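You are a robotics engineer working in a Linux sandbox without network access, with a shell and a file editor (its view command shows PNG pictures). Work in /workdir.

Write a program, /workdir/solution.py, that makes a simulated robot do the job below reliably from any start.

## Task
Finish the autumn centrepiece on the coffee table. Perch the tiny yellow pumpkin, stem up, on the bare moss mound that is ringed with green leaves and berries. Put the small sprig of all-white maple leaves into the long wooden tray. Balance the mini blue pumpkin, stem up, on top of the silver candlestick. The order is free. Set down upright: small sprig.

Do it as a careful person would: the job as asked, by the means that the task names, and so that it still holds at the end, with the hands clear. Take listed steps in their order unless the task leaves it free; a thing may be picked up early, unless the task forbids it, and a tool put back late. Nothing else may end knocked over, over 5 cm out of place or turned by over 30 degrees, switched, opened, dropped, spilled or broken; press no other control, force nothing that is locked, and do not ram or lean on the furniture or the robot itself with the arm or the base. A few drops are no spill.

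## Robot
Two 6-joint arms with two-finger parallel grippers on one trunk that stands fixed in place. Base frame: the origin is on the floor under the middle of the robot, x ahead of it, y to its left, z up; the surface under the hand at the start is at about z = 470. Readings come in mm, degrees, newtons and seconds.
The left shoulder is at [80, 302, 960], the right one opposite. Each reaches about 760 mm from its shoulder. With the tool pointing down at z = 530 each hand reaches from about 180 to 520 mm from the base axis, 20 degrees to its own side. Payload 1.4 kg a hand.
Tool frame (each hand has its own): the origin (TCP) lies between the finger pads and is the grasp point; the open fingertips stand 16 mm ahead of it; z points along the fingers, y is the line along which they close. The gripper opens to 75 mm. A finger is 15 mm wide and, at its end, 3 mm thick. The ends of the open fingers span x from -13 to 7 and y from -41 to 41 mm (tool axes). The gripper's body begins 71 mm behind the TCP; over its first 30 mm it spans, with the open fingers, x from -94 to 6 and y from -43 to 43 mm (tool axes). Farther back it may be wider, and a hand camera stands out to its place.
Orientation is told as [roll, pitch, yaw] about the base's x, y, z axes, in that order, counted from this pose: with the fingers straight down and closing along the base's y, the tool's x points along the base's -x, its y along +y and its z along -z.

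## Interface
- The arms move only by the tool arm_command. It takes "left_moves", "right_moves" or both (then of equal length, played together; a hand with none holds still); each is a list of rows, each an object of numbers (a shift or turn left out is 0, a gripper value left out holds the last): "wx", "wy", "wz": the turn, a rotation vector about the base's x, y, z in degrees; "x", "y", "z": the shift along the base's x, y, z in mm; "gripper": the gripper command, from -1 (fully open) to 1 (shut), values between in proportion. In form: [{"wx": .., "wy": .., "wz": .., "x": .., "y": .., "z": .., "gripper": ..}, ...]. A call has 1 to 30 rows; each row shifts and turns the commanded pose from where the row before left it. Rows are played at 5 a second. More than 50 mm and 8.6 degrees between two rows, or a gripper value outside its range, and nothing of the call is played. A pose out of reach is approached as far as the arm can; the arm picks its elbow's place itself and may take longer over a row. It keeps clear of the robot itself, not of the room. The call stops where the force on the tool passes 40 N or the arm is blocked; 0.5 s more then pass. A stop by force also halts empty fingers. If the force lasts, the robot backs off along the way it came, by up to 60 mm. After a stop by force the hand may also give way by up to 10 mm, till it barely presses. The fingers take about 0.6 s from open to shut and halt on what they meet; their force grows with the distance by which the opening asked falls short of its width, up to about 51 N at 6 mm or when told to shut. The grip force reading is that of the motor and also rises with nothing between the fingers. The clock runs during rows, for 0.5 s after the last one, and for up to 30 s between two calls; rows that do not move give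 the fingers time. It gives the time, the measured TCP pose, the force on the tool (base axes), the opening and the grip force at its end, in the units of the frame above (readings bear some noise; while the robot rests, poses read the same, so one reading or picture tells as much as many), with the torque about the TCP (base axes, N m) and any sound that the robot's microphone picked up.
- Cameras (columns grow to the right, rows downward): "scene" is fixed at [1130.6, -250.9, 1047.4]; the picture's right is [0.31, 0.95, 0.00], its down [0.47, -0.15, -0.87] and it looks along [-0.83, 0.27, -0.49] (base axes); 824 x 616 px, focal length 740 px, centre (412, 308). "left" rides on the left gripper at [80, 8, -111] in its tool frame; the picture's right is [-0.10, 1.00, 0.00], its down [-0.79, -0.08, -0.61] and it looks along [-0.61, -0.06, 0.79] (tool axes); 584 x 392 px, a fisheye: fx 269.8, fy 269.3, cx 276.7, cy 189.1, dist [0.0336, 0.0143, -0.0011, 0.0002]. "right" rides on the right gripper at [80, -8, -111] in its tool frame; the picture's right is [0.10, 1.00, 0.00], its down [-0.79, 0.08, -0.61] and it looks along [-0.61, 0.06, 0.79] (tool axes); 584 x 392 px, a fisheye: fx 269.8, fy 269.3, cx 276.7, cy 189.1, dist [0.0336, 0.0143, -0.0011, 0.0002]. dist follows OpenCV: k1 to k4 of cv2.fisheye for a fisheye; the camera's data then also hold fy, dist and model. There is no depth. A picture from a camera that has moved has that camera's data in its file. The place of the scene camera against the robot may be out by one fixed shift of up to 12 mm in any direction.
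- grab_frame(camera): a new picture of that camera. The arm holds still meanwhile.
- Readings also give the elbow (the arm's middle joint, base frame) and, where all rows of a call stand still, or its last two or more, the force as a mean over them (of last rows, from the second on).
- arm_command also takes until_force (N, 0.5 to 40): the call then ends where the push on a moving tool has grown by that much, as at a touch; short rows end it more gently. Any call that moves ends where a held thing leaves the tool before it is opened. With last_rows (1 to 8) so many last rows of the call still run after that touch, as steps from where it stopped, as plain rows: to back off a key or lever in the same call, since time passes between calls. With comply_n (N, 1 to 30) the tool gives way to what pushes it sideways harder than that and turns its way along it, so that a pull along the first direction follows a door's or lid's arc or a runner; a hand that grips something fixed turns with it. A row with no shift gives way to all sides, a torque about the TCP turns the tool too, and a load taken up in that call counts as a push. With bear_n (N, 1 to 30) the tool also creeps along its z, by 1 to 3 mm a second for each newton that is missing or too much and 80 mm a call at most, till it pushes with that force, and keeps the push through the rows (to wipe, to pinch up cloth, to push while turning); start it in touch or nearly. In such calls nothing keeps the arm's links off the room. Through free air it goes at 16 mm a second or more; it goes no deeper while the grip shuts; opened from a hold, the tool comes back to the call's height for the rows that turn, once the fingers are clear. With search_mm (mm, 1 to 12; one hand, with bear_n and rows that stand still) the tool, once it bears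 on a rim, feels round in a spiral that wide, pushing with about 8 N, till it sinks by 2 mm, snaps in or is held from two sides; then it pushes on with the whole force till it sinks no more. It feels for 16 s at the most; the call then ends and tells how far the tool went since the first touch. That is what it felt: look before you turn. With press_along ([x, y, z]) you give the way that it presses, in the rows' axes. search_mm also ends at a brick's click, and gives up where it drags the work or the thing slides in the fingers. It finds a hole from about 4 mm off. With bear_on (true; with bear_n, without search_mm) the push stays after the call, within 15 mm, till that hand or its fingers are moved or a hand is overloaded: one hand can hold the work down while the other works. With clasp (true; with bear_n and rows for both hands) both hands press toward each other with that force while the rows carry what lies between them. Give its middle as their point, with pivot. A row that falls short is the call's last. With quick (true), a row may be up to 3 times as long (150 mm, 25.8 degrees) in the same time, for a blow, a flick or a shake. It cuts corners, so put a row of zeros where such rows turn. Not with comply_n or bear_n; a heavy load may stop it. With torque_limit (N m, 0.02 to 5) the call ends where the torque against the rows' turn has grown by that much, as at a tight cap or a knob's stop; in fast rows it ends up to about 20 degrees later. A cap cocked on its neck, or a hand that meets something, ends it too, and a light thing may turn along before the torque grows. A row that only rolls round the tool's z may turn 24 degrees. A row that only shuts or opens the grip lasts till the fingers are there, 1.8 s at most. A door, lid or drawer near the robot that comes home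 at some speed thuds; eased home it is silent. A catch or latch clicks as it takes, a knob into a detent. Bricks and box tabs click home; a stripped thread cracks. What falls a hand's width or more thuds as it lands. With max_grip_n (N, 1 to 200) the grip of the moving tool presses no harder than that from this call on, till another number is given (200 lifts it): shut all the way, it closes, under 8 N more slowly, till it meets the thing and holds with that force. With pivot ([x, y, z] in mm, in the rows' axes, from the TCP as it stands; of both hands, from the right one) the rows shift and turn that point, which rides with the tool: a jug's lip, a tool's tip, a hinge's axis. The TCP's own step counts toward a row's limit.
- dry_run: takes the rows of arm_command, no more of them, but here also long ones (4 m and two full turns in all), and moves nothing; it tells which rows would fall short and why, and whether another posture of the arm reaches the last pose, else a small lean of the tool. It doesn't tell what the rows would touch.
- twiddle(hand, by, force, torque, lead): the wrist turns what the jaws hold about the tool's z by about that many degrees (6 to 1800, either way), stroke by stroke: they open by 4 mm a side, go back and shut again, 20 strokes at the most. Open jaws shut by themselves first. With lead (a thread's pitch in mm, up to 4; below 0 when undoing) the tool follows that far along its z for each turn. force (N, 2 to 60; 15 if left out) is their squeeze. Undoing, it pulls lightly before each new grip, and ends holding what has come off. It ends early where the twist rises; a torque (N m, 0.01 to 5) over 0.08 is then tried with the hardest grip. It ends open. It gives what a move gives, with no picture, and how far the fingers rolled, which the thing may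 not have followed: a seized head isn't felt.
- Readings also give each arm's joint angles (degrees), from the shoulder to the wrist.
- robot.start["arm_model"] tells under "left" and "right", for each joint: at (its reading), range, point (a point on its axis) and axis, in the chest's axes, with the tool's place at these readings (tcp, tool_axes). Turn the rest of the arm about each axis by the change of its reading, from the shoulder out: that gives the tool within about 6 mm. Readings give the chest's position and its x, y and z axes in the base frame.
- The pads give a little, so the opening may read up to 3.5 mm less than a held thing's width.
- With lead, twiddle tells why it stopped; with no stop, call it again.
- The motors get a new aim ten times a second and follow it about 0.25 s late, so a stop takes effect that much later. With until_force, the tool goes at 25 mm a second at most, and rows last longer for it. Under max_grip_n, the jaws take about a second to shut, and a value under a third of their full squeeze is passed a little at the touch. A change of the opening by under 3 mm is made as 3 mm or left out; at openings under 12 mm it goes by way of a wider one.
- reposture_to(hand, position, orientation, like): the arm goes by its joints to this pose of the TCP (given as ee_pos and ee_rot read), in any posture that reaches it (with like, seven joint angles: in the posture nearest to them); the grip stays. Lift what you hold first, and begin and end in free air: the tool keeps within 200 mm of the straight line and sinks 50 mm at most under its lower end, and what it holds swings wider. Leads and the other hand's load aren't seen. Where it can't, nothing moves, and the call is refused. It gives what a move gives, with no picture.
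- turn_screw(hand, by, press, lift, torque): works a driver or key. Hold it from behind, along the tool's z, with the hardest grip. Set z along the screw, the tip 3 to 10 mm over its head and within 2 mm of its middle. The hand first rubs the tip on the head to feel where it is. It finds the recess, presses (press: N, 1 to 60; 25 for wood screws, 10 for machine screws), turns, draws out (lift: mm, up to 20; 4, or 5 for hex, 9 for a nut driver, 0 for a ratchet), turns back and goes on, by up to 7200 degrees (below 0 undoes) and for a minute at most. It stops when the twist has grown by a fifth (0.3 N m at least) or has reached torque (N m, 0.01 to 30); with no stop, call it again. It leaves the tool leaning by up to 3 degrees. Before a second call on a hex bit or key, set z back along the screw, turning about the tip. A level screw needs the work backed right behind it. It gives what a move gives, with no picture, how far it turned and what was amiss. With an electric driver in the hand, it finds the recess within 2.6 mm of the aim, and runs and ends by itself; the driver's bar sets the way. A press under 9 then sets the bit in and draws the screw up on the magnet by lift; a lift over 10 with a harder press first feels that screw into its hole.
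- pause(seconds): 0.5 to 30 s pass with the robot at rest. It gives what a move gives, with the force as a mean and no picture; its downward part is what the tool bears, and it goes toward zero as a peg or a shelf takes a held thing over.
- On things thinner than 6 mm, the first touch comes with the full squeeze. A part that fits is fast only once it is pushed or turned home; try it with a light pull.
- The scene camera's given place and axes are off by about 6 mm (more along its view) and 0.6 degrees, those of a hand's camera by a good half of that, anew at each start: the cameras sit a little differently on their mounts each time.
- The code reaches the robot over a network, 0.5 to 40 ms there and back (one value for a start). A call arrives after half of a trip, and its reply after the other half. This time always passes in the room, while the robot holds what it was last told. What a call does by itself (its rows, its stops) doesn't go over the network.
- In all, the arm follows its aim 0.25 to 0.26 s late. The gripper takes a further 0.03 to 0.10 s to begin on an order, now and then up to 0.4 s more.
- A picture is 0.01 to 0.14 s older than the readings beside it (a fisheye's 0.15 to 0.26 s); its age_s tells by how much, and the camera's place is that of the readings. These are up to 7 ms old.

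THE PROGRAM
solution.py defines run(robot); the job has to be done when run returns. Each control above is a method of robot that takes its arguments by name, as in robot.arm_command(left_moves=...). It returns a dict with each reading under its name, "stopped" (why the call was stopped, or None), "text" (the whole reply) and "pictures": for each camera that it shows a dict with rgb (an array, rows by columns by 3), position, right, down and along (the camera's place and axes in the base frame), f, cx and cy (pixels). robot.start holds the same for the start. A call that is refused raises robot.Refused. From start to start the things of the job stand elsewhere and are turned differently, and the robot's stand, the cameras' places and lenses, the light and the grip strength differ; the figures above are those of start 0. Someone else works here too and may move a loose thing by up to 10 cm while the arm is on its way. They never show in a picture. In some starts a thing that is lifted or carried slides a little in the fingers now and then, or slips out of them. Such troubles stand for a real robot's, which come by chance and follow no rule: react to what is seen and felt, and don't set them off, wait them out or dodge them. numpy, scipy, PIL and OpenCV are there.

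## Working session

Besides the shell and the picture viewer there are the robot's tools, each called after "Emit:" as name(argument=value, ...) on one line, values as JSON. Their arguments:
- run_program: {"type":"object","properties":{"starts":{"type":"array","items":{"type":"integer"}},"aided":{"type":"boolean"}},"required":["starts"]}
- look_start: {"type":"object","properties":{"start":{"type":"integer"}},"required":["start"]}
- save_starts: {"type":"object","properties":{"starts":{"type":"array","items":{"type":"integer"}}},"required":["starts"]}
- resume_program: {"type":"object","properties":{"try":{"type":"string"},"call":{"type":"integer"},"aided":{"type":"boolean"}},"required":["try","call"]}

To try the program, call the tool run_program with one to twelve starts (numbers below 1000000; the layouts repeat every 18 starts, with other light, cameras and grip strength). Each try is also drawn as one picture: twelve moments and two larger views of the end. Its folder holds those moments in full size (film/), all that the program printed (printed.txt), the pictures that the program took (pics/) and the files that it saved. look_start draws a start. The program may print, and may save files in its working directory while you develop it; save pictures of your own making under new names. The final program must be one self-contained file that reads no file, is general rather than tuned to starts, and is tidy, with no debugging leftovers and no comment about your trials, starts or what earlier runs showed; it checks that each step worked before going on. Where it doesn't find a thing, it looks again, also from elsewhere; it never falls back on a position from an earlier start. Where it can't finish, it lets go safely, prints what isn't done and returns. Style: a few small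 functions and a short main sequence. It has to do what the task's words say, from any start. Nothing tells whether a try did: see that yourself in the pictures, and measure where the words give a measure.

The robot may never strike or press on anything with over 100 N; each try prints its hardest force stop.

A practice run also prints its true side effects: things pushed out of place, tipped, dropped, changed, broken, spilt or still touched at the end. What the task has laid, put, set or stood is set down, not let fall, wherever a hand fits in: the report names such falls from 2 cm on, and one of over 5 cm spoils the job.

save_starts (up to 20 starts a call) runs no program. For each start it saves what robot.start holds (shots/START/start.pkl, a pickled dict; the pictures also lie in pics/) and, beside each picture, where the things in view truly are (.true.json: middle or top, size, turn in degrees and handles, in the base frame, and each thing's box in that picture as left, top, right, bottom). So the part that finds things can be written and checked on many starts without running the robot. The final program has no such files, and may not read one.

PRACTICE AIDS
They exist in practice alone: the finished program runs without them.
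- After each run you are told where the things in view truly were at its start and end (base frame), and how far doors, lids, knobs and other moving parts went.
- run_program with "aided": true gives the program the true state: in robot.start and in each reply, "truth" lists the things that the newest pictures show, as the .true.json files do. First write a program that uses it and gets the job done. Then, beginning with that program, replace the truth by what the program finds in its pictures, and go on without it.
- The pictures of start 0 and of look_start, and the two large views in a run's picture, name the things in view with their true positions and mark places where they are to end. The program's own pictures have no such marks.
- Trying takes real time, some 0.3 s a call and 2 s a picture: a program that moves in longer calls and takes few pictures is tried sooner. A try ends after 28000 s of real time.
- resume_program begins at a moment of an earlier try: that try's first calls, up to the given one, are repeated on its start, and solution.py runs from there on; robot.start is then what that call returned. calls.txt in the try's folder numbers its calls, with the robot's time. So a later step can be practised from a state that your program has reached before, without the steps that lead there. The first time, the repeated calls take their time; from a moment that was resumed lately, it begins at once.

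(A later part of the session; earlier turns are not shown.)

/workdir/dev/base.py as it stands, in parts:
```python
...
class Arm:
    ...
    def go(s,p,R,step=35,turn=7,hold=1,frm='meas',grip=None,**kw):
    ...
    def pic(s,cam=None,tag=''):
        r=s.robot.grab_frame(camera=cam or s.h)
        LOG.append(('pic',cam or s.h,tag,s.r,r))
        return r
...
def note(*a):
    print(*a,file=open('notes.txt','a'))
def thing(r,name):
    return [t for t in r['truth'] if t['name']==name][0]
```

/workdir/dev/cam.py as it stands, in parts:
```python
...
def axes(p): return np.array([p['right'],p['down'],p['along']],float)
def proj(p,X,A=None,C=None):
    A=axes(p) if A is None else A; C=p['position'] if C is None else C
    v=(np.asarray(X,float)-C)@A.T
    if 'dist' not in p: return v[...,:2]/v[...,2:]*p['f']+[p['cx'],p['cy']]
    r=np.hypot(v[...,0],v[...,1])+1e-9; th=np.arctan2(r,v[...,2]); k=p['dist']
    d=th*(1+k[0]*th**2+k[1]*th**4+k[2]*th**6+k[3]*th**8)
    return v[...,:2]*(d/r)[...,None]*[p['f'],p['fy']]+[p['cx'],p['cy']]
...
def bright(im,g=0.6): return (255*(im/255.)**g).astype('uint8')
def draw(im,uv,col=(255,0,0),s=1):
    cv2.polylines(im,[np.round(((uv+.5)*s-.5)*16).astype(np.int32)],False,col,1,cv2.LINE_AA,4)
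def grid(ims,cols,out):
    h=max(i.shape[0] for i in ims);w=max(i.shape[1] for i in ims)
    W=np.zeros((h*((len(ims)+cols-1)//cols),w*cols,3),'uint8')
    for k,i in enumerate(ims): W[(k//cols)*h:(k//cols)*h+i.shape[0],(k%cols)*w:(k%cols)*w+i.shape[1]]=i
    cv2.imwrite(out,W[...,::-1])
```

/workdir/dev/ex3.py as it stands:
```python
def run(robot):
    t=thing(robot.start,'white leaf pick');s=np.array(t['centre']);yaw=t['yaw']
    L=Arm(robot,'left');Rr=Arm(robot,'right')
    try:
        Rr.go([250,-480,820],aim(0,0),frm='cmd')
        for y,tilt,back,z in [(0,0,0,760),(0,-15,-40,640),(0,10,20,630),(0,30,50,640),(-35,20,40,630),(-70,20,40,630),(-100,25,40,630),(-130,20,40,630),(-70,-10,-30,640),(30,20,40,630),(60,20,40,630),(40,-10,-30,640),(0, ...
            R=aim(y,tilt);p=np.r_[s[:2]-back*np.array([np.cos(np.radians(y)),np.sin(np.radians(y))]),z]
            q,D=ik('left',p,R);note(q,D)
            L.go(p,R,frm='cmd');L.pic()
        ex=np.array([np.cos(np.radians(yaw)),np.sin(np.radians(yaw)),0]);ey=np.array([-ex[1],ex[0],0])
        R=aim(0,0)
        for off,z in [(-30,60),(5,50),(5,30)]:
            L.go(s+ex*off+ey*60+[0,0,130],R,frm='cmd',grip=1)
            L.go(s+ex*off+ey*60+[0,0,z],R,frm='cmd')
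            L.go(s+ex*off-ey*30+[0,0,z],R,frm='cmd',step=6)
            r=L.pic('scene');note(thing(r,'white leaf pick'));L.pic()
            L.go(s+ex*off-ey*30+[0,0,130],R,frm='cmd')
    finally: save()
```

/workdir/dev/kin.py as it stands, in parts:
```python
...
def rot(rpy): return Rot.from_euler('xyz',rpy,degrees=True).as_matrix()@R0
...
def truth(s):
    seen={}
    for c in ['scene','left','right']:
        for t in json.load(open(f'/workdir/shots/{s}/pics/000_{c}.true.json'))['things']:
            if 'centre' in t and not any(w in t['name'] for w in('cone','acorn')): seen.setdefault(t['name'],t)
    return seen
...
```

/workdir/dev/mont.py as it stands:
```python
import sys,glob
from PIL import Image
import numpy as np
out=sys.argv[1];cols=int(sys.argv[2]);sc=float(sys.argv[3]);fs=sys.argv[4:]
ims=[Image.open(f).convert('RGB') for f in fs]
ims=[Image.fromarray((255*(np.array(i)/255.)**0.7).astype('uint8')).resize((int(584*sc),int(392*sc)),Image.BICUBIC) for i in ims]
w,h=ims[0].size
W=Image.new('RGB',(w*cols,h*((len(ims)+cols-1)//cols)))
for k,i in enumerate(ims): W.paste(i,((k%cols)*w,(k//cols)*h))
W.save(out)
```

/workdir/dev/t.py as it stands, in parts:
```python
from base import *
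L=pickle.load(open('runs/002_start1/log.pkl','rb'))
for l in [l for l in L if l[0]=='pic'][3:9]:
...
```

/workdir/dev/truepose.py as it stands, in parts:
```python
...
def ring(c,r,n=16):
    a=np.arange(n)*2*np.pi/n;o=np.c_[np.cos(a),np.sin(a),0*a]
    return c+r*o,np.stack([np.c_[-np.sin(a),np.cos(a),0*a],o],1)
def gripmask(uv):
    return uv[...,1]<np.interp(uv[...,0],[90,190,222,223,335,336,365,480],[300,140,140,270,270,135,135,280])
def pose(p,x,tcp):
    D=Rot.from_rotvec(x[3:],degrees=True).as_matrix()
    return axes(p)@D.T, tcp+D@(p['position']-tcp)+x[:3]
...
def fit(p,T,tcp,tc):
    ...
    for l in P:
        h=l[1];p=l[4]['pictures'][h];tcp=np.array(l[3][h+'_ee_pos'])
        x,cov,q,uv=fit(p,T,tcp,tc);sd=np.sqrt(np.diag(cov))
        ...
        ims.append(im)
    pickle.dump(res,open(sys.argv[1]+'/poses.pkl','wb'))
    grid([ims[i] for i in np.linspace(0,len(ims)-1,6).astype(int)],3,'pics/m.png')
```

View /workdir/pics/m.png

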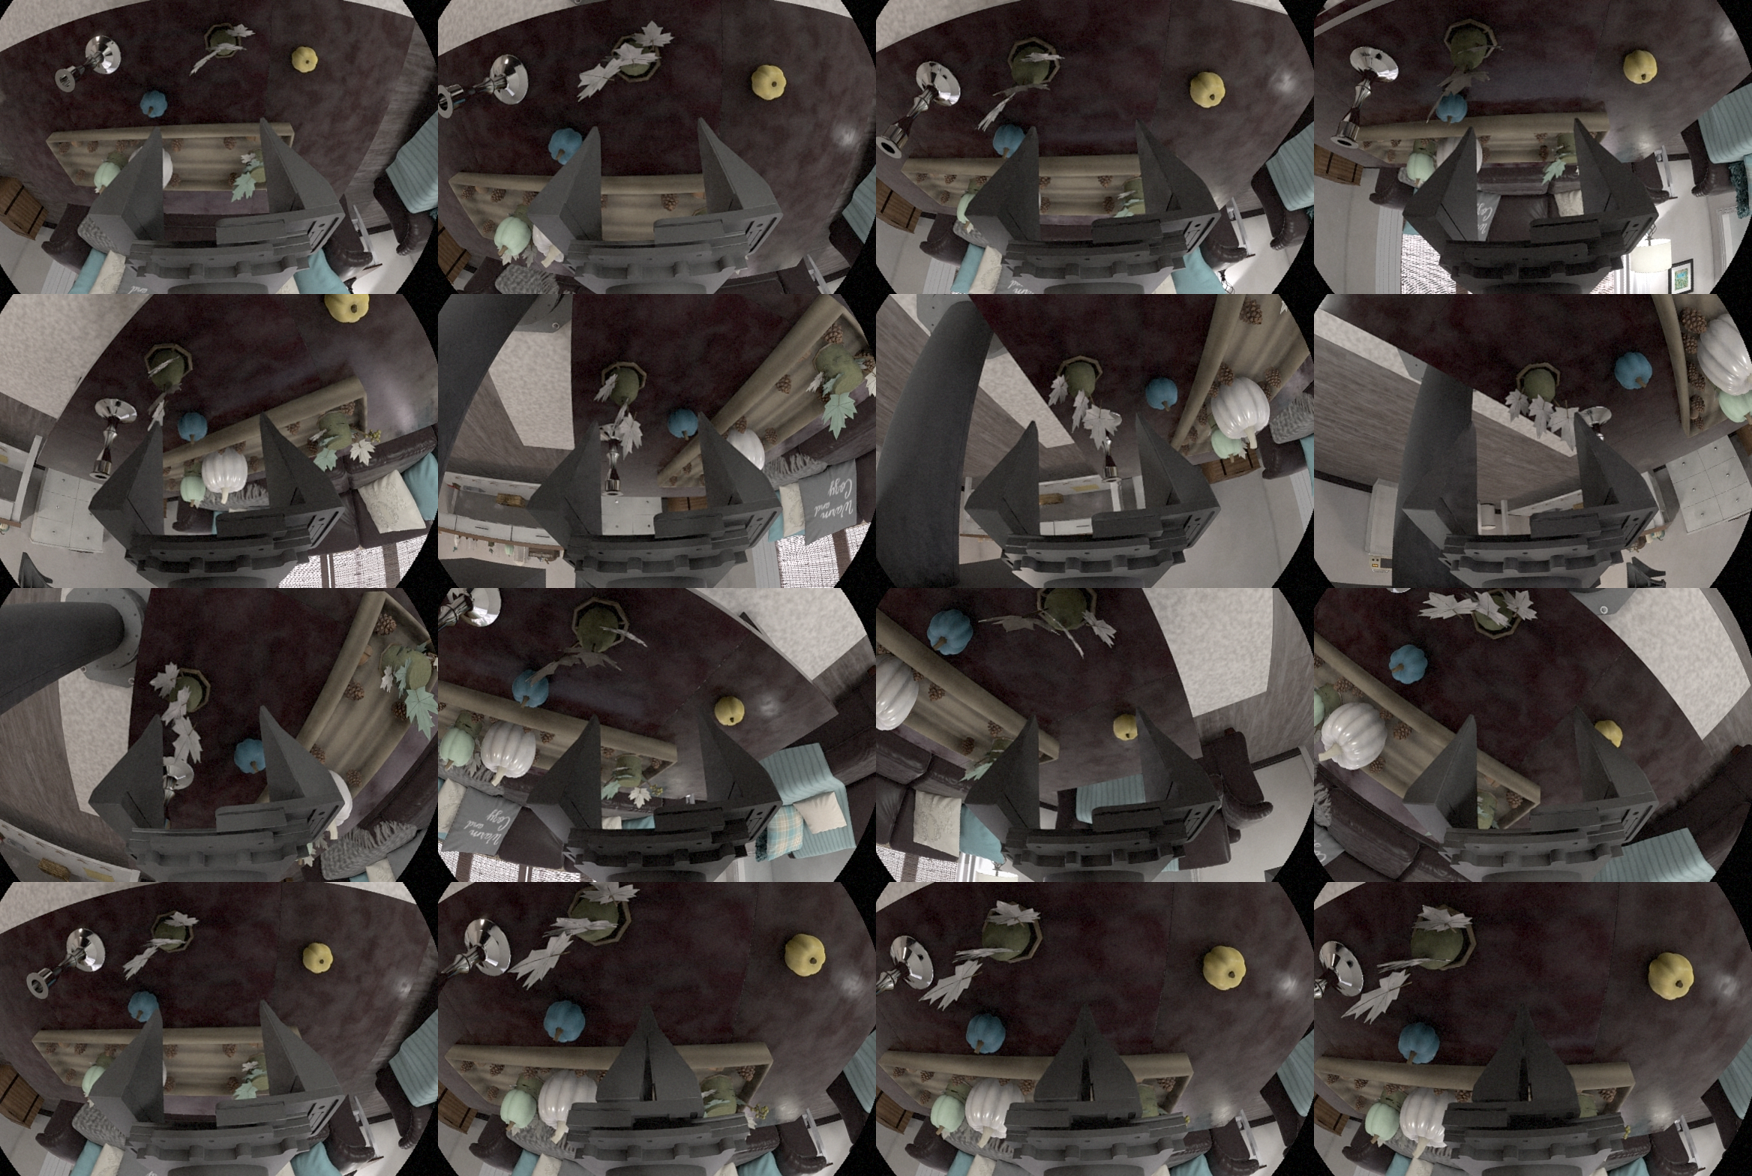

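```bash
cd /workdir; python3 - <<'E'
import pickle
L=pickle.load(open(f'runs/004_start6/log.pkl','rb'))
for l in L[:9]:
    t=[t['centre'] for t in l[4].get('truth',[]) if t['name']=='white leaf pick']
    print(l[0],l[4].get('time'),l[4].get('left_ee_pos'),t)
E
python3 - <<'E'
s=open('/workdir/dev/ex3.py').read()
s=s.replace("L.go(p,R,frm='cmd');L.pic()","L.go(p,R,frm='cmd');t=thing(L.pic(),'white leaf pick');s=np.array(t['centre']);yaw=t['yaw']")
s=s.replace("r=L.pic('scene');note(thing(r,'white leaf pick'));L.pic()","t=thing(L.pic('scene'),'white leaf pick');note(t);L.pic()")
s=s.replace("            L.go(s+ex*off-ey*30+[0,0,130],R,frm='cmd')","            L.go(s+ex*off-ey*30+[0,0,130],R,frm='cmd');s=np.array(t['centre'])")
open('/workdir/dev/ex3.py','w').write(s)
E
cat dev/base.py dev/ex3.py > solution.py
```

```text
move 2.8 [390.8, 157.2, 869.1] [[337.0, 71.0, 530.0]]
move 4.5 [341.6, 67.6, 766.9] [[337.0, 71.0, 530.0]]
pic None None [[337.0, 71.0, 530.0]]
move 6.0 [381.0, 70.6, 645.9] [[329.0, 10.0, 530.0]]
pic None None [[329.0, 10.0, 530.0]]
move 7.6 [316.2, 73.5, 625.9] [[326.0, -12.0, 530.0]]
pic None None [[326.0, -12.0, 530.0]]
move 8.9 [284.6, 74.9, 636.0] [[326.0, -12.0, 530.0]]
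pic None None [[326.0, -12.0, 530.0]]
```

Emit:
run_program(starts=[10], aided=true)

```text
start 10: the program ran to its end; ended at 51 s after 45 calls; force stops 0; side effects: none; picture: runs/005_start10/film.png
truly, at the start (base frame, mm): tiny yellow pumpkin middle [359.0, 284.0, 494.0], turned -87.0 degrees; moss mound with leaves and berries middle [612.0, 219.0, 538.0], turned -90.0 degrees; white leaf pick middle [335.0, 149.0, 530.0], turned 75.0 degrees; mini pumpkin middle [345.0, -105.0, 500.0], turned 67.0 degrees; candlestick middle [351.0, -283.0, 540.0], turned 34.0 degrees; large acorn middle [533.0, 189.0, 491.0], turned 53.0 degrees; pine cone middle [544.0, 248.0, 502.0], turned 160.0 degrees; pine cone middle [545.0, 135.0, 502.0], turned -90.0 degrees; small mint pumpkin middle [612.0, -198.0, 567.0], turned -90.0 degrees; pine cone middle [534.0, -109.0, 497.0], turned -40.0 degrees; pearl pumpkin middle [602.0, -75.0, 548.0], turned -90.0 degrees; pine cone middle [545.0, -150.0, 502.0], turned 10.0 degrees; pine cone middle [535.0, -36.0, 499.0], turned -90.0 degrees; pine cone middle [548.0, 5.0, 502.0], turned -40.0 degrees; pine cone middle [548.0, -250.0, 502.0], turned 60.0 degrees; low moss mound with white leaves middle [622.0, -196.0, 541.0], turned -90.0 degrees
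truly, at the end (base frame, mm): tiny yellow pumpkin middle [359.0, 284.0, 494.0], turned -87.0 degrees; moss mound with leaves and berries middle [612.0, 219.0, 538.0], turned -90.0 degrees; white leaf pick middle [324.0, 144.0, 530.0], turned 71.0 degrees; mini pumpkin middle [345.0, -105.0, 500.0], turned 67.0 degrees; candlestick middle [351.0, -283.0, 540.0], turned 34.0 degrees; large acorn middle [533.0, 189.0, 491.0], turned 53.0 degrees; pine cone middle [545.0, 135.0, 502.0], turned -90.0 degrees; pine cone middle [544.0, 248.0, 502.0], turned 160.0 degrees; pine cone middle [548.0, 5.0, 502.0], turned -40.0 degrees; pine cone middle [535.0, -36.0, 499.0], turned -90.0 degrees; pine cone middle [534.0, -109.0, 497.0], turned -40.0 degrees; pearl pumpkin middle [602.0, -75.0, 548.0], turned -90.0 degrees; pine cone middle [688.0, 145.0, 502.0], turned 0.0 degrees; centrepiece tray middle [614.0, -65.0, 492.0], turned -90.0 degrees; pine cone middle [689.0, 252.0, 502.0], turned 50.0 degrees; pine cone middle [545.0, -150.0, 502.0], turned 10.0 degrees
```

```bash
cd /workdir; grep name runs/005_start10/notes.txt | cut -c1-200; python3 dev/truepose.py runs/005_start10 | cut -c1-130; python3 dev/mont.py pics/m.png 3 0.75 $(ls runs/005_start10/pics/*left.png | tail -3) $(ls runs/005_start10/pics/*scene.png | tail -3)
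```

```text
{'name': 'white leaf pick', 'centre': [362.0, 129.0, 537.0], 'size': [127.0, 78.0, 123.0], 'yaw': 78.0, 'tilt': 28, 'foot_top_z': [455.0, 620.0]}
{'name': 'white leaf pick', 'centre': [333.0, 146.0, 530.0], 'size': [127.0, 78.0, 123.0], 'yaw': 79.0, 'tilt': 0, 'foot_top_z': [469.0, 592.0]}
{'name': 'white leaf pick', 'centre': [385.0, 138.0, 538.0], 'size': [127.0, 78.0, 123.0], 'yaw': 82.0, 'tilt': 45, 'foot_top_z': [466.0, 610.0]}
l [333. 149. 761.] [ 26.  34. 114.  32.  90.  26.] d [-0.2  7.5  4.8] w [ 2.1  1.1 -1.5] sd 2.4 0.3 136
l [377. 149. 642.] [21. 71. 78. 44. 85. 20.] d [2.4 4.2 2.7] w [ 1.4  1.  -2.3] sd 2.0 0.5 88
l [312. 150. 626.] [ 29.  54. 125.  -7.  95.  29.] d [1.8 6.3 0.8] w [ 2.1  1.3 -1.7] sd 2.2 0.3 97
l [286. 148. 638.] [ 40.  52. 147. -42. 108.  36.] d [ 0.3  6.5 -2. ] w [ 2.7  1.1 -1. ] sd 2.4 0.3 128
l [304. 171. 631.] [ 28.  52. 141. -33.  88.  -7.] d [ 2.7 12.2 -2.5] w [ 1.9  0.8 -1.5] sd 2.2 0.4 103
l [323. 185. 631.] [ 21.  52. 135. -20.  75. -47.] d [-0.7  8.1  3.2] w [ 2.7  0.8 -1.1] sd 3.4 0.4 91
l [344. 188. 632.] [ 16.  53. 126.  -2.  66. -83.] d [2.8 1.5 3.9] w [ 2.8  0.5 -1. ] sd 4.3 0.5 101
l [362. 178. 631.] [  19.   56.  115.   16.   71. -112.] d [13.   9.8  1.4] w [ 1.3  1.1 -1.8] sd 1.6 0.5 94
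l [348. 118. 643.] [ 38.  64.  93.  31.  95. -31.] d [ 7.3  6.6 12.9] w [ 1.7  1.  -1.2] sd 5.4 1.0 51
l [297. 131. 625.] [ 38.  53. 130. -10. 108.  67.] d [2.3 6.7 6. ] w [ 1.7  2.3 -2.3] sd 3.4 0.5 82
l [318. 112. 631.] [ 39.  55. 119.   9. 110.  99.] d [-0.6 -7.2  0.3] w [ 2.6  0.3 -0.5] sd 5.1 0.7 61
l [361. 167. 643.] [ 14.  60. 105.  21.  82.  54.] d [-0.2  3.5  7.5] w [ 0.5  1.8 -2.4] sd 7.6 1.2 63
l [332. 149. 697.] [ 25.  46. 113.  21.  90.  26.] d [2.8 7.2 0.6] w [ 1.7  1.4 -1.7] sd 2.3 0.4 109
l [359. 106. 593.] [29. 70. 95. 15. 90. 30.] d [-3.  -1.3  2. ] w [ 2.4  0.3 -1.5] sd 1.6 0.4 71
l [395. 121. 590.] [25. 73. 86. 21. 90. 25.] d [-7.2 -1.7  2.7] w [ 2.8 -0.5 -1.2] sd 1.9 0.5 70
l [366. 137. 563.] [25. 74. 94. 11. 90. 25.] d [-1.7 -5.8  5.3] w [ 2.7  1.2 -1.2] sd 2.0 0.5 50
```

View /workdir/pics/m.png

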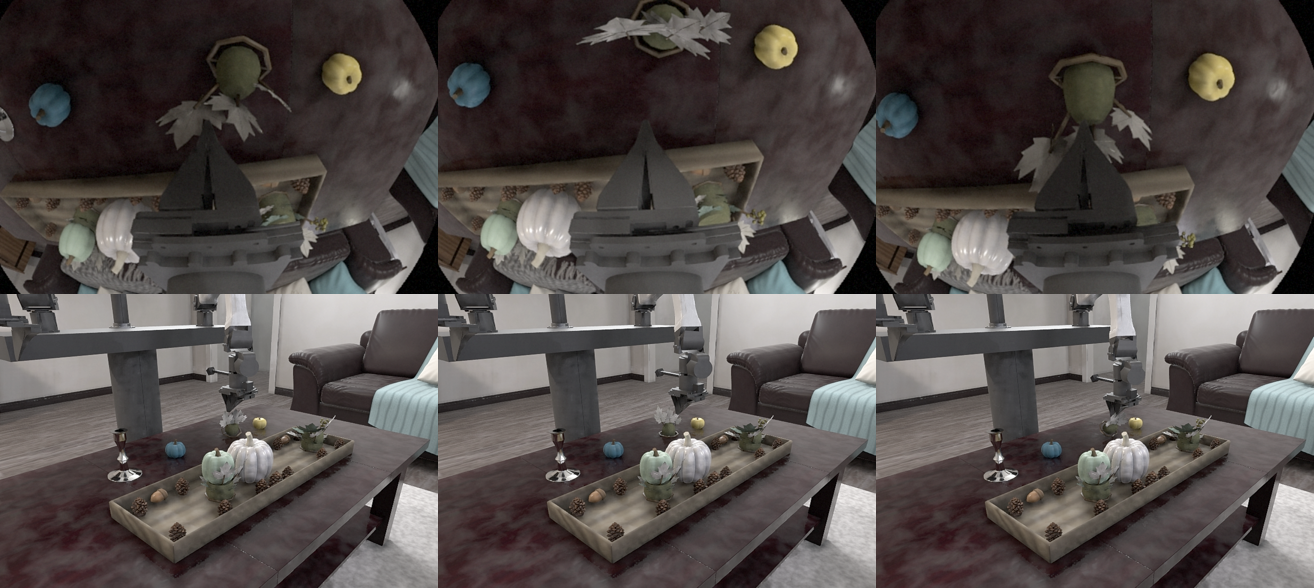

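```bash
cd /workdir; cat > dev/carve.py <<'E'
from truepose import *
views=[]
for run,sel in (('runs/005_start10',range(13)),('runs/002_start1',range(3,10))):
    L=pickle.load(open(run+'/log.pkl','rb'));P=[l for l in L if l[0]=='pic' and l[1]!='scene'];res=pickle.load(open(run+'/poses.pkl','rb'))
    for i in sel:
        l=P[i];p=l[4]['pictures']['left'];t=[t for t in l[4]['truth'] if t['name']=='white leaf pick'][0]
        A,C=pose(p,res[i][2],res[i][4]);Z=Rot.from_euler('z',t['yaw'],degrees=True).as_matrix()
        o=np.r_[t['centre'][:2],470]
        views.append((p,A@Z,Z.T@(C-o)))
pickle.dump(views,open('dev/sprigviews.pkl','wb'))
ims=[]
for p,A,C in views:
    # virtual pinhole looking at the sprig, upright
    tgt=np.array([0,0,60.]);f=tgt-C;D=np.linalg.norm(f);f/=D;r=np.cross(f,[0,0,1]);r/=np.linalg.norm(r);d=np.cross(f,r)
    g=(np.arange(340)-170)/2.2;X=tgt+g[None,:,None]*r+g[:,None,None]*d
    uv=proj(p,X,A,C).astype('float32');im=cv2.remap(bright(p['rgb'],.55),uv[...,0],uv[...,1],cv2.INTER_CUBIC)
    for k in range(0,340,50):
        cv2.line(im,(k,0),(k,6),(0,255,0));cv2.line(im,(0,k),(6,k),(0,255,0))
    cv2.putText(im,f'{len(ims)} az {np.degrees(np.arctan2(C[1],C[0])):.0f} el {np.degrees(np.arcsin(-f[2])):.0f}',(8,20),0,.5,(255,255,0));ims.append(im)
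grid(ims,5,'pics/m.png')
E
python3 dev/carve.py
```

```text
(no output)
```

View /workdir/pics/m.png

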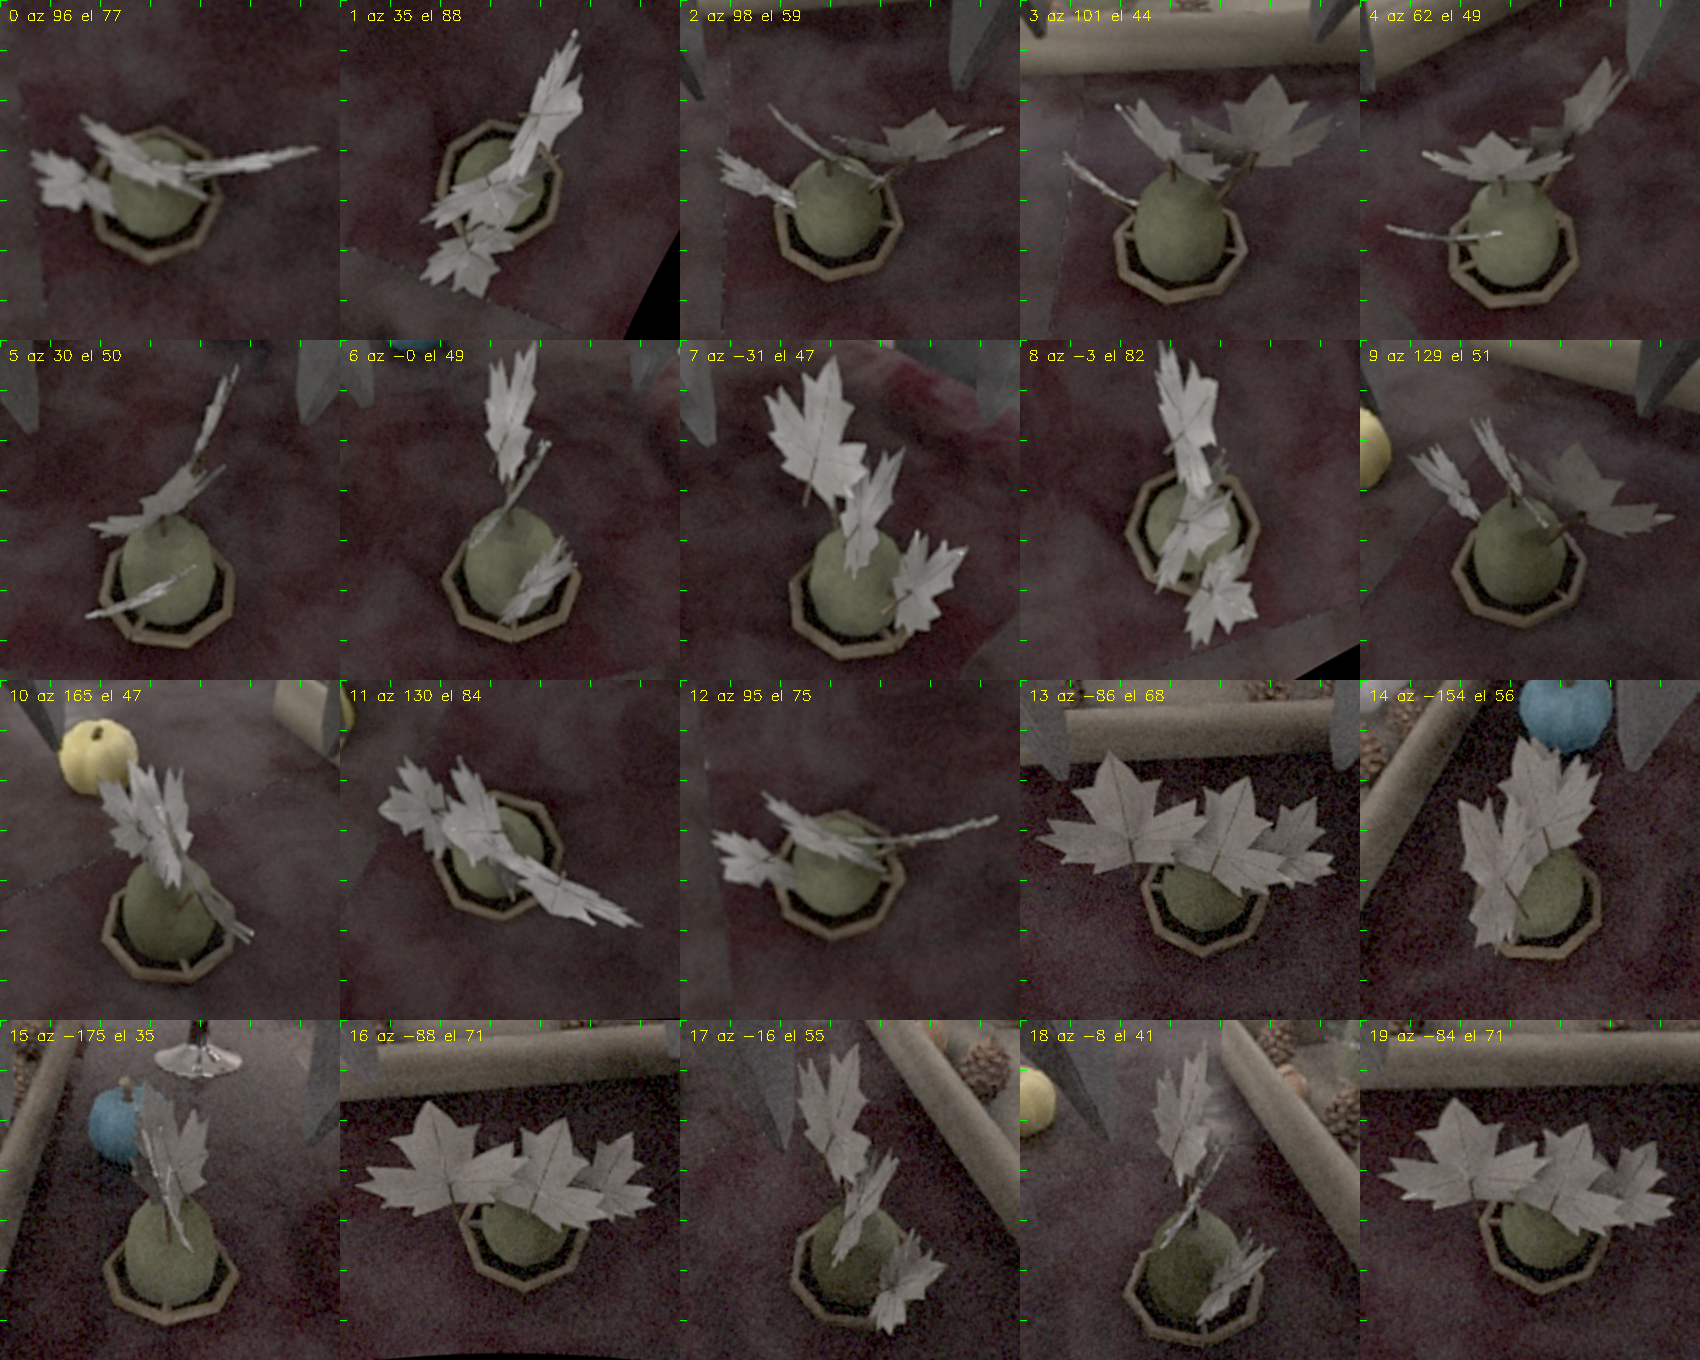

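Emit:
save_starts(starts=[18,19,20,21,22,23,24,25,26,27,28,29,30,31,32,33,34,35])

```text
shots/18: start.pkl, pics/000_scene.true.json, pics/000_right.true.json, pics/000_left.true.json
shots/19: start.pkl, pics/000_scene.true.json, pics/000_right.true.json, pics/000_left.true.json
shots/20: start.pkl, pics/000_scene.true.json, pics/000_right.true.json, pics/000_left.true.json
shots/21: start.pkl, pics/000_scene.true.json, pics/000_right.true.json, pics/000_left.true.json
shots/22: start.pkl, pics/000_scene.true.json, pics/000_right.true.json, pics/000_left.true.json
shots/23: start.pkl, pics/000_scene.true.json, pics/000_right.true.json, pics/000_left.true.json
shots/24: start.pkl, pics/000_scene.true.json, pics/000_right.true.json, pics/000_left.true.json
shots/25: start.pkl, pics/000_scene.true.json, pics/000_right.true.json, pics/000_left.true.json
shots/26: start.pkl, pics/000_scene.true.json, pics/000_right.true.json, pics/000_left.true.json
shots/27: start.pkl, pics/000_scene.true.json, pics/000_right.true.json, pics/000_left.true.json
shots/28: start.pkl, pics/000_scene.true.json, pics/000_right.true.json, pics/000_left.true.json
shots/29: start.pkl, pics/000_scene.true.json, pics/000_right.true.json, pics/000_left.true.json
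shots/30: start.pkl, pics/000_scene.true.json, pics/000_right.true.json, pics/000_left.true.json
shots/31: start.pkl, pics/000_scene.true.json, pics/000_right.true.json, pics/000_left.true.json
shots/32: start.pkl, pics/000_scene.true.json, pics/000_right.true.json, pics/000_left.true.json
shots/33: start.pkl, pics/000_scene.true.json, pics/000_right.true.json, pics/000_left.true.json
shots/34: start.pkl, pics/000_scene.true.json, pics/000_right.true.json, pics/000_left.true.json
shots/35: start.pkl, pics/000_scene.true.json, pics/000_right.true.json, pics/000_left.true.json
```

```bash
cd /workdir; cat > dev/colors.py <<'E'
from truepose import *
from kin import truth
from PIL import Image,ImageDraw
out={};fits={}
for s in range(36):
    d=pickle.load(open(f'shots/{s}/start.pkl','rb'));T=truth(s)
    tc=np.array(T['moss mound with leaves and berries']['centre'][:2])+[2,-284];t3=np.r_[tc,0]
    for h in('left','right'):
        p=d['pictures'][h];tcp=np.array(d[h+'_ee_pos']);x,cov,q,uv=fit(p,T,tcp,tc);A,C=pose(p,x,tcp);fits[s,h]=x
        im=cv2.GaussianBlur(p['rgb'].astype('float32'),(0,0),1.5)
        grey=np.median(np.vstack([im[330:360,200:380].reshape(-1,3),im[230:280,150:200].reshape(-1,3),im[230:270,360:400].reshape(-1,3)]),0)
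        def get(k,P):
            uv=proj(p,np.atleast_2d(P),A,C);ok=gripmask(uv)&(uv[:,1]>3)&(np.hypot(uv[:,0]-277,uv[:,1]-189)<270)
            if ok.all(): out.setdefault(k,[]).append((s,h,np.median(im[uv[:,1].round().astype(int),uv[:,0].round().astype(int)],0),grey))
        c=lambda n:np.array(T[n]['centre'])
        get('blue',ring(c('mini pumpkin')-[0,0,5],17)[0]);get('yellow',ring(c('tiny yellow pumpkin')-[0,0,4],15)[0])
        get('mound',ring(t3+[4,276,547],15)[0]);get('floor',ring(t3+[0,130,478],25)[0]);get('floor',ring(t3+[0,-260,478],25)[0])
        get('table',ring(t3+[-125,0,470],10)[0]);get('table',ring(t3+[-125,380,470],10)[0]);get('cone',ring(t3+[-69,200,500],6)[0]);get('acorn',ring(t3+[-81,254,492],4)[0])
        get('mint',ring(t3+[-2,-133,570],20)[0]);get('pearl',ring(t3+[-12,-10,560],30)[0]);get('foot',ring(c('candlestick')-[0,0,64],35)[0]);get('flange',ring(c('candlestick')+[0,0,70],17)[0])
        get('dome',ring(c('white leaf pick')-[0,0,35],14)[0])
pickle.dump((out,fits),open('dev/colors.pkl','wb'))
E
cat > dev/colors2.py <<'E'
import pickle,numpy as np
np.set_printoptions(precision=2,suppress=True)
out,fits=pickle.load(open('dev/colors.pkl','rb'))
g=np.array([v[3] for v in out['table']]);print('grey',np.percentile(g[:,1],[0,50,100]),np.percentile(np.log(g[:,1]/g[:,0]),[0,50,100]),np.percentile(np.log(g[:,1]/g[:,2]),[0,50,100]))
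for k,v in out.items():
    c=np.log(np.array([a[2]*a[3].mean()/a[3] for a in v])+6);g=np.log(np.array([a[3].mean() for a in v])+6)
    P=[2,10,50,90,98]
    print('%-7s'%k,len(v),'G-R',np.percentile(c[:,1]-c[:,0],P),'G-B',np.percentile(c[:,1]-c[:,2],P),'L',np.percentile(c[:,1]-g,P))
X=np.array(list(fits.values()));print(np.percentile(X,[2,16,50,84,98],axis=0))
E
python3 dev/colors.py; python3 dev/colors2.py
```

```text
grey [33.95 45.07 64.86] [-0.15 -0.02  0.06] [-0.09  0.01  0.13]
blue    70 G-R [0.33 0.35 0.38 0.41 0.43] G-B [-0.2  -0.19 -0.15 -0.12 -0.11] L [-0.05  0.03  0.2   0.42  0.58]
yellow  67 G-R [-0.14 -0.13 -0.11 -0.09 -0.07] G-B [0.49 0.51 0.55 0.58 0.61] L [0.45 0.61 0.95 1.17 1.23]
mound   50 G-R [-0.01  0.    0.01  0.03  0.03] G-B [0.26 0.28 0.3  0.31 0.32] L [0.36 0.41 0.49 0.63 0.69]
floor   60 G-R [-0.12 -0.11 -0.1  -0.08  0.06] G-B [0.11 0.12 0.16 0.18 0.19] L [0.15 0.29 0.44 0.6  0.69]
table   133 G-R [-0.45 -0.39 -0.27 -0.16  0.25] G-B [-0.13 -0.09 -0.02  0.02  0.22] L [-1.74 -1.57 -0.91 -0.41 -0.05]
cone    63 G-R [-0.3  -0.28 -0.26 -0.24 -0.22] G-B [0.16 0.18 0.2  0.23 0.26] L [-0.96 -0.84 -0.34 -0.08 -0.01]
acorn   70 G-R [-0.27 -0.25 -0.21 -0.17 -0.15] G-B [0.17 0.2  0.25 0.3  0.32] L [-0.45 -0.28  0.19  0.43  0.52]
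mint    52 G-R [0.09 0.1  0.12 0.13 0.14] G-B [0.1  0.11 0.13 0.15 0.17] L [1.05 1.09 1.17 1.26 1.34]
pearl   34 G-R [-0.04 -0.04 -0.03 -0.01  0.01] G-B [-0.03 -0.02  0.01  0.03  0.04] L [1.03 1.1  1.2  1.36 1.42]
dome    72 G-R [-0.05 -0.04 -0.01  0.02  0.03] G-B [0.07 0.14 0.26 0.34 0.37] L [-0.62 -0.46 -0.13  0.18  0.52]
foot    61 G-R [-0.07 -0.06 -0.04 -0.01  0.  ] G-B [-0.02  0.    0.03  0.06  0.07] L [-0.4   0.43  0.61  0.77  0.92]
flange  49 G-R [-0.08 -0.08 -0.05 -0.02 -0.  ] G-B [-0.01  0.    0.04  0.07  0.08] L [-0.32  0.23  0.38  0.61  0.86]
[[-3.02 -7.56 -9.82 -2.71 -2.95 -4.28]
 [ 1.65 -3.4  -6.99 -1.79 -1.96 -2.2 ]
 [ 3.53 -0.11 -1.4  -0.24 -0.41 -0.17]
 [ 7.54  4.03  2.2   1.14  1.36  2.15]
 [10.48 13.85  7.08  2.62  4.74  3.  ]]
```

```bash
cd /workdir; cat > dev/a4.py <<'E'
from cam import *
from kin import rot
ims=[]
for run in ('003_start1','003_start7','003_start12'):
  L=pickle.load(open(f'runs/{run}/log.pkl','rb'))
  for h in('left','right'):
    P=[l for l in L if l[0]=='pic' and l[1]==h];p=P[0][4]['pictures'][h];r=P[0][3]
    R=rot(r[h+'_ee_rot']);tcp=np.array(r[h+'_ee_pos'])
    print((p['position']-tcp)@R,(axes(p)@R).round(3).tolist(),p['f'],p['cx'],p['cy'])
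    im=np.mean([l[4]['pictures'][h]['rgb'] for l in P],0);im=bright(np.clip(im*2,0,255),.9)
    im=cv2.resize(im,None,fx=2,fy=2,interpolation=cv2.INTER_CUBIC)
    for sg in(-1,1):
        draw(im,proj(p,tcp+np.array([[7,37.5,-10],[7,37.5,16],[-13,37.5,16],[-13,37.5,-10]])*[1,sg,1]@R.T),s=2)
        draw(im,proj(p,tcp+np.array([[6,43,-71],[-94,43,-71]])*[1,sg,1]@R.T),s=2)
    ims.append(im[240:720,150:1020])
grid(ims[:6],2,'pics/m.png')
E
python3 dev/a4.py
```

```text
[  80.7    8.2 -111.2] [[-0.099, 0.995, -0.001], [-0.786, -0.079, -0.613], [-0.61, -0.06, 0.79]] 269.8 276.7 189.1
[  80.    -7.3 -110. ] [[0.098, 0.995, 0.001], [-0.786, 0.078, -0.614], [-0.611, 0.059, 0.79]] 269.8 276.7 189.1
[  80.5    8.  -111.5] [[-0.098, 0.995, -0.001], [-0.786, -0.078, -0.614], [-0.611, -0.059, 0.79]] 269.8 276.7 189.1
[  80.    -7.5 -109.5] [[0.098, 0.995, 0.0], [-0.787, 0.078, -0.612], [-0.61, 0.06, 0.791]] 269.8 276.7 189.1
[  80.     7.8 -111.2] [[-0.097, 0.995, 0.0], [-0.787, -0.077, -0.612], [-0.609, -0.06, 0.791]] 269.8 276.7 189.1
[  81.5   -8.  -111. ] [[0.099, 0.995, -0.002], [-0.787, 0.077, -0.612], [-0.609, 0.062, 0.791]] 269.8 276.7 189.1
```

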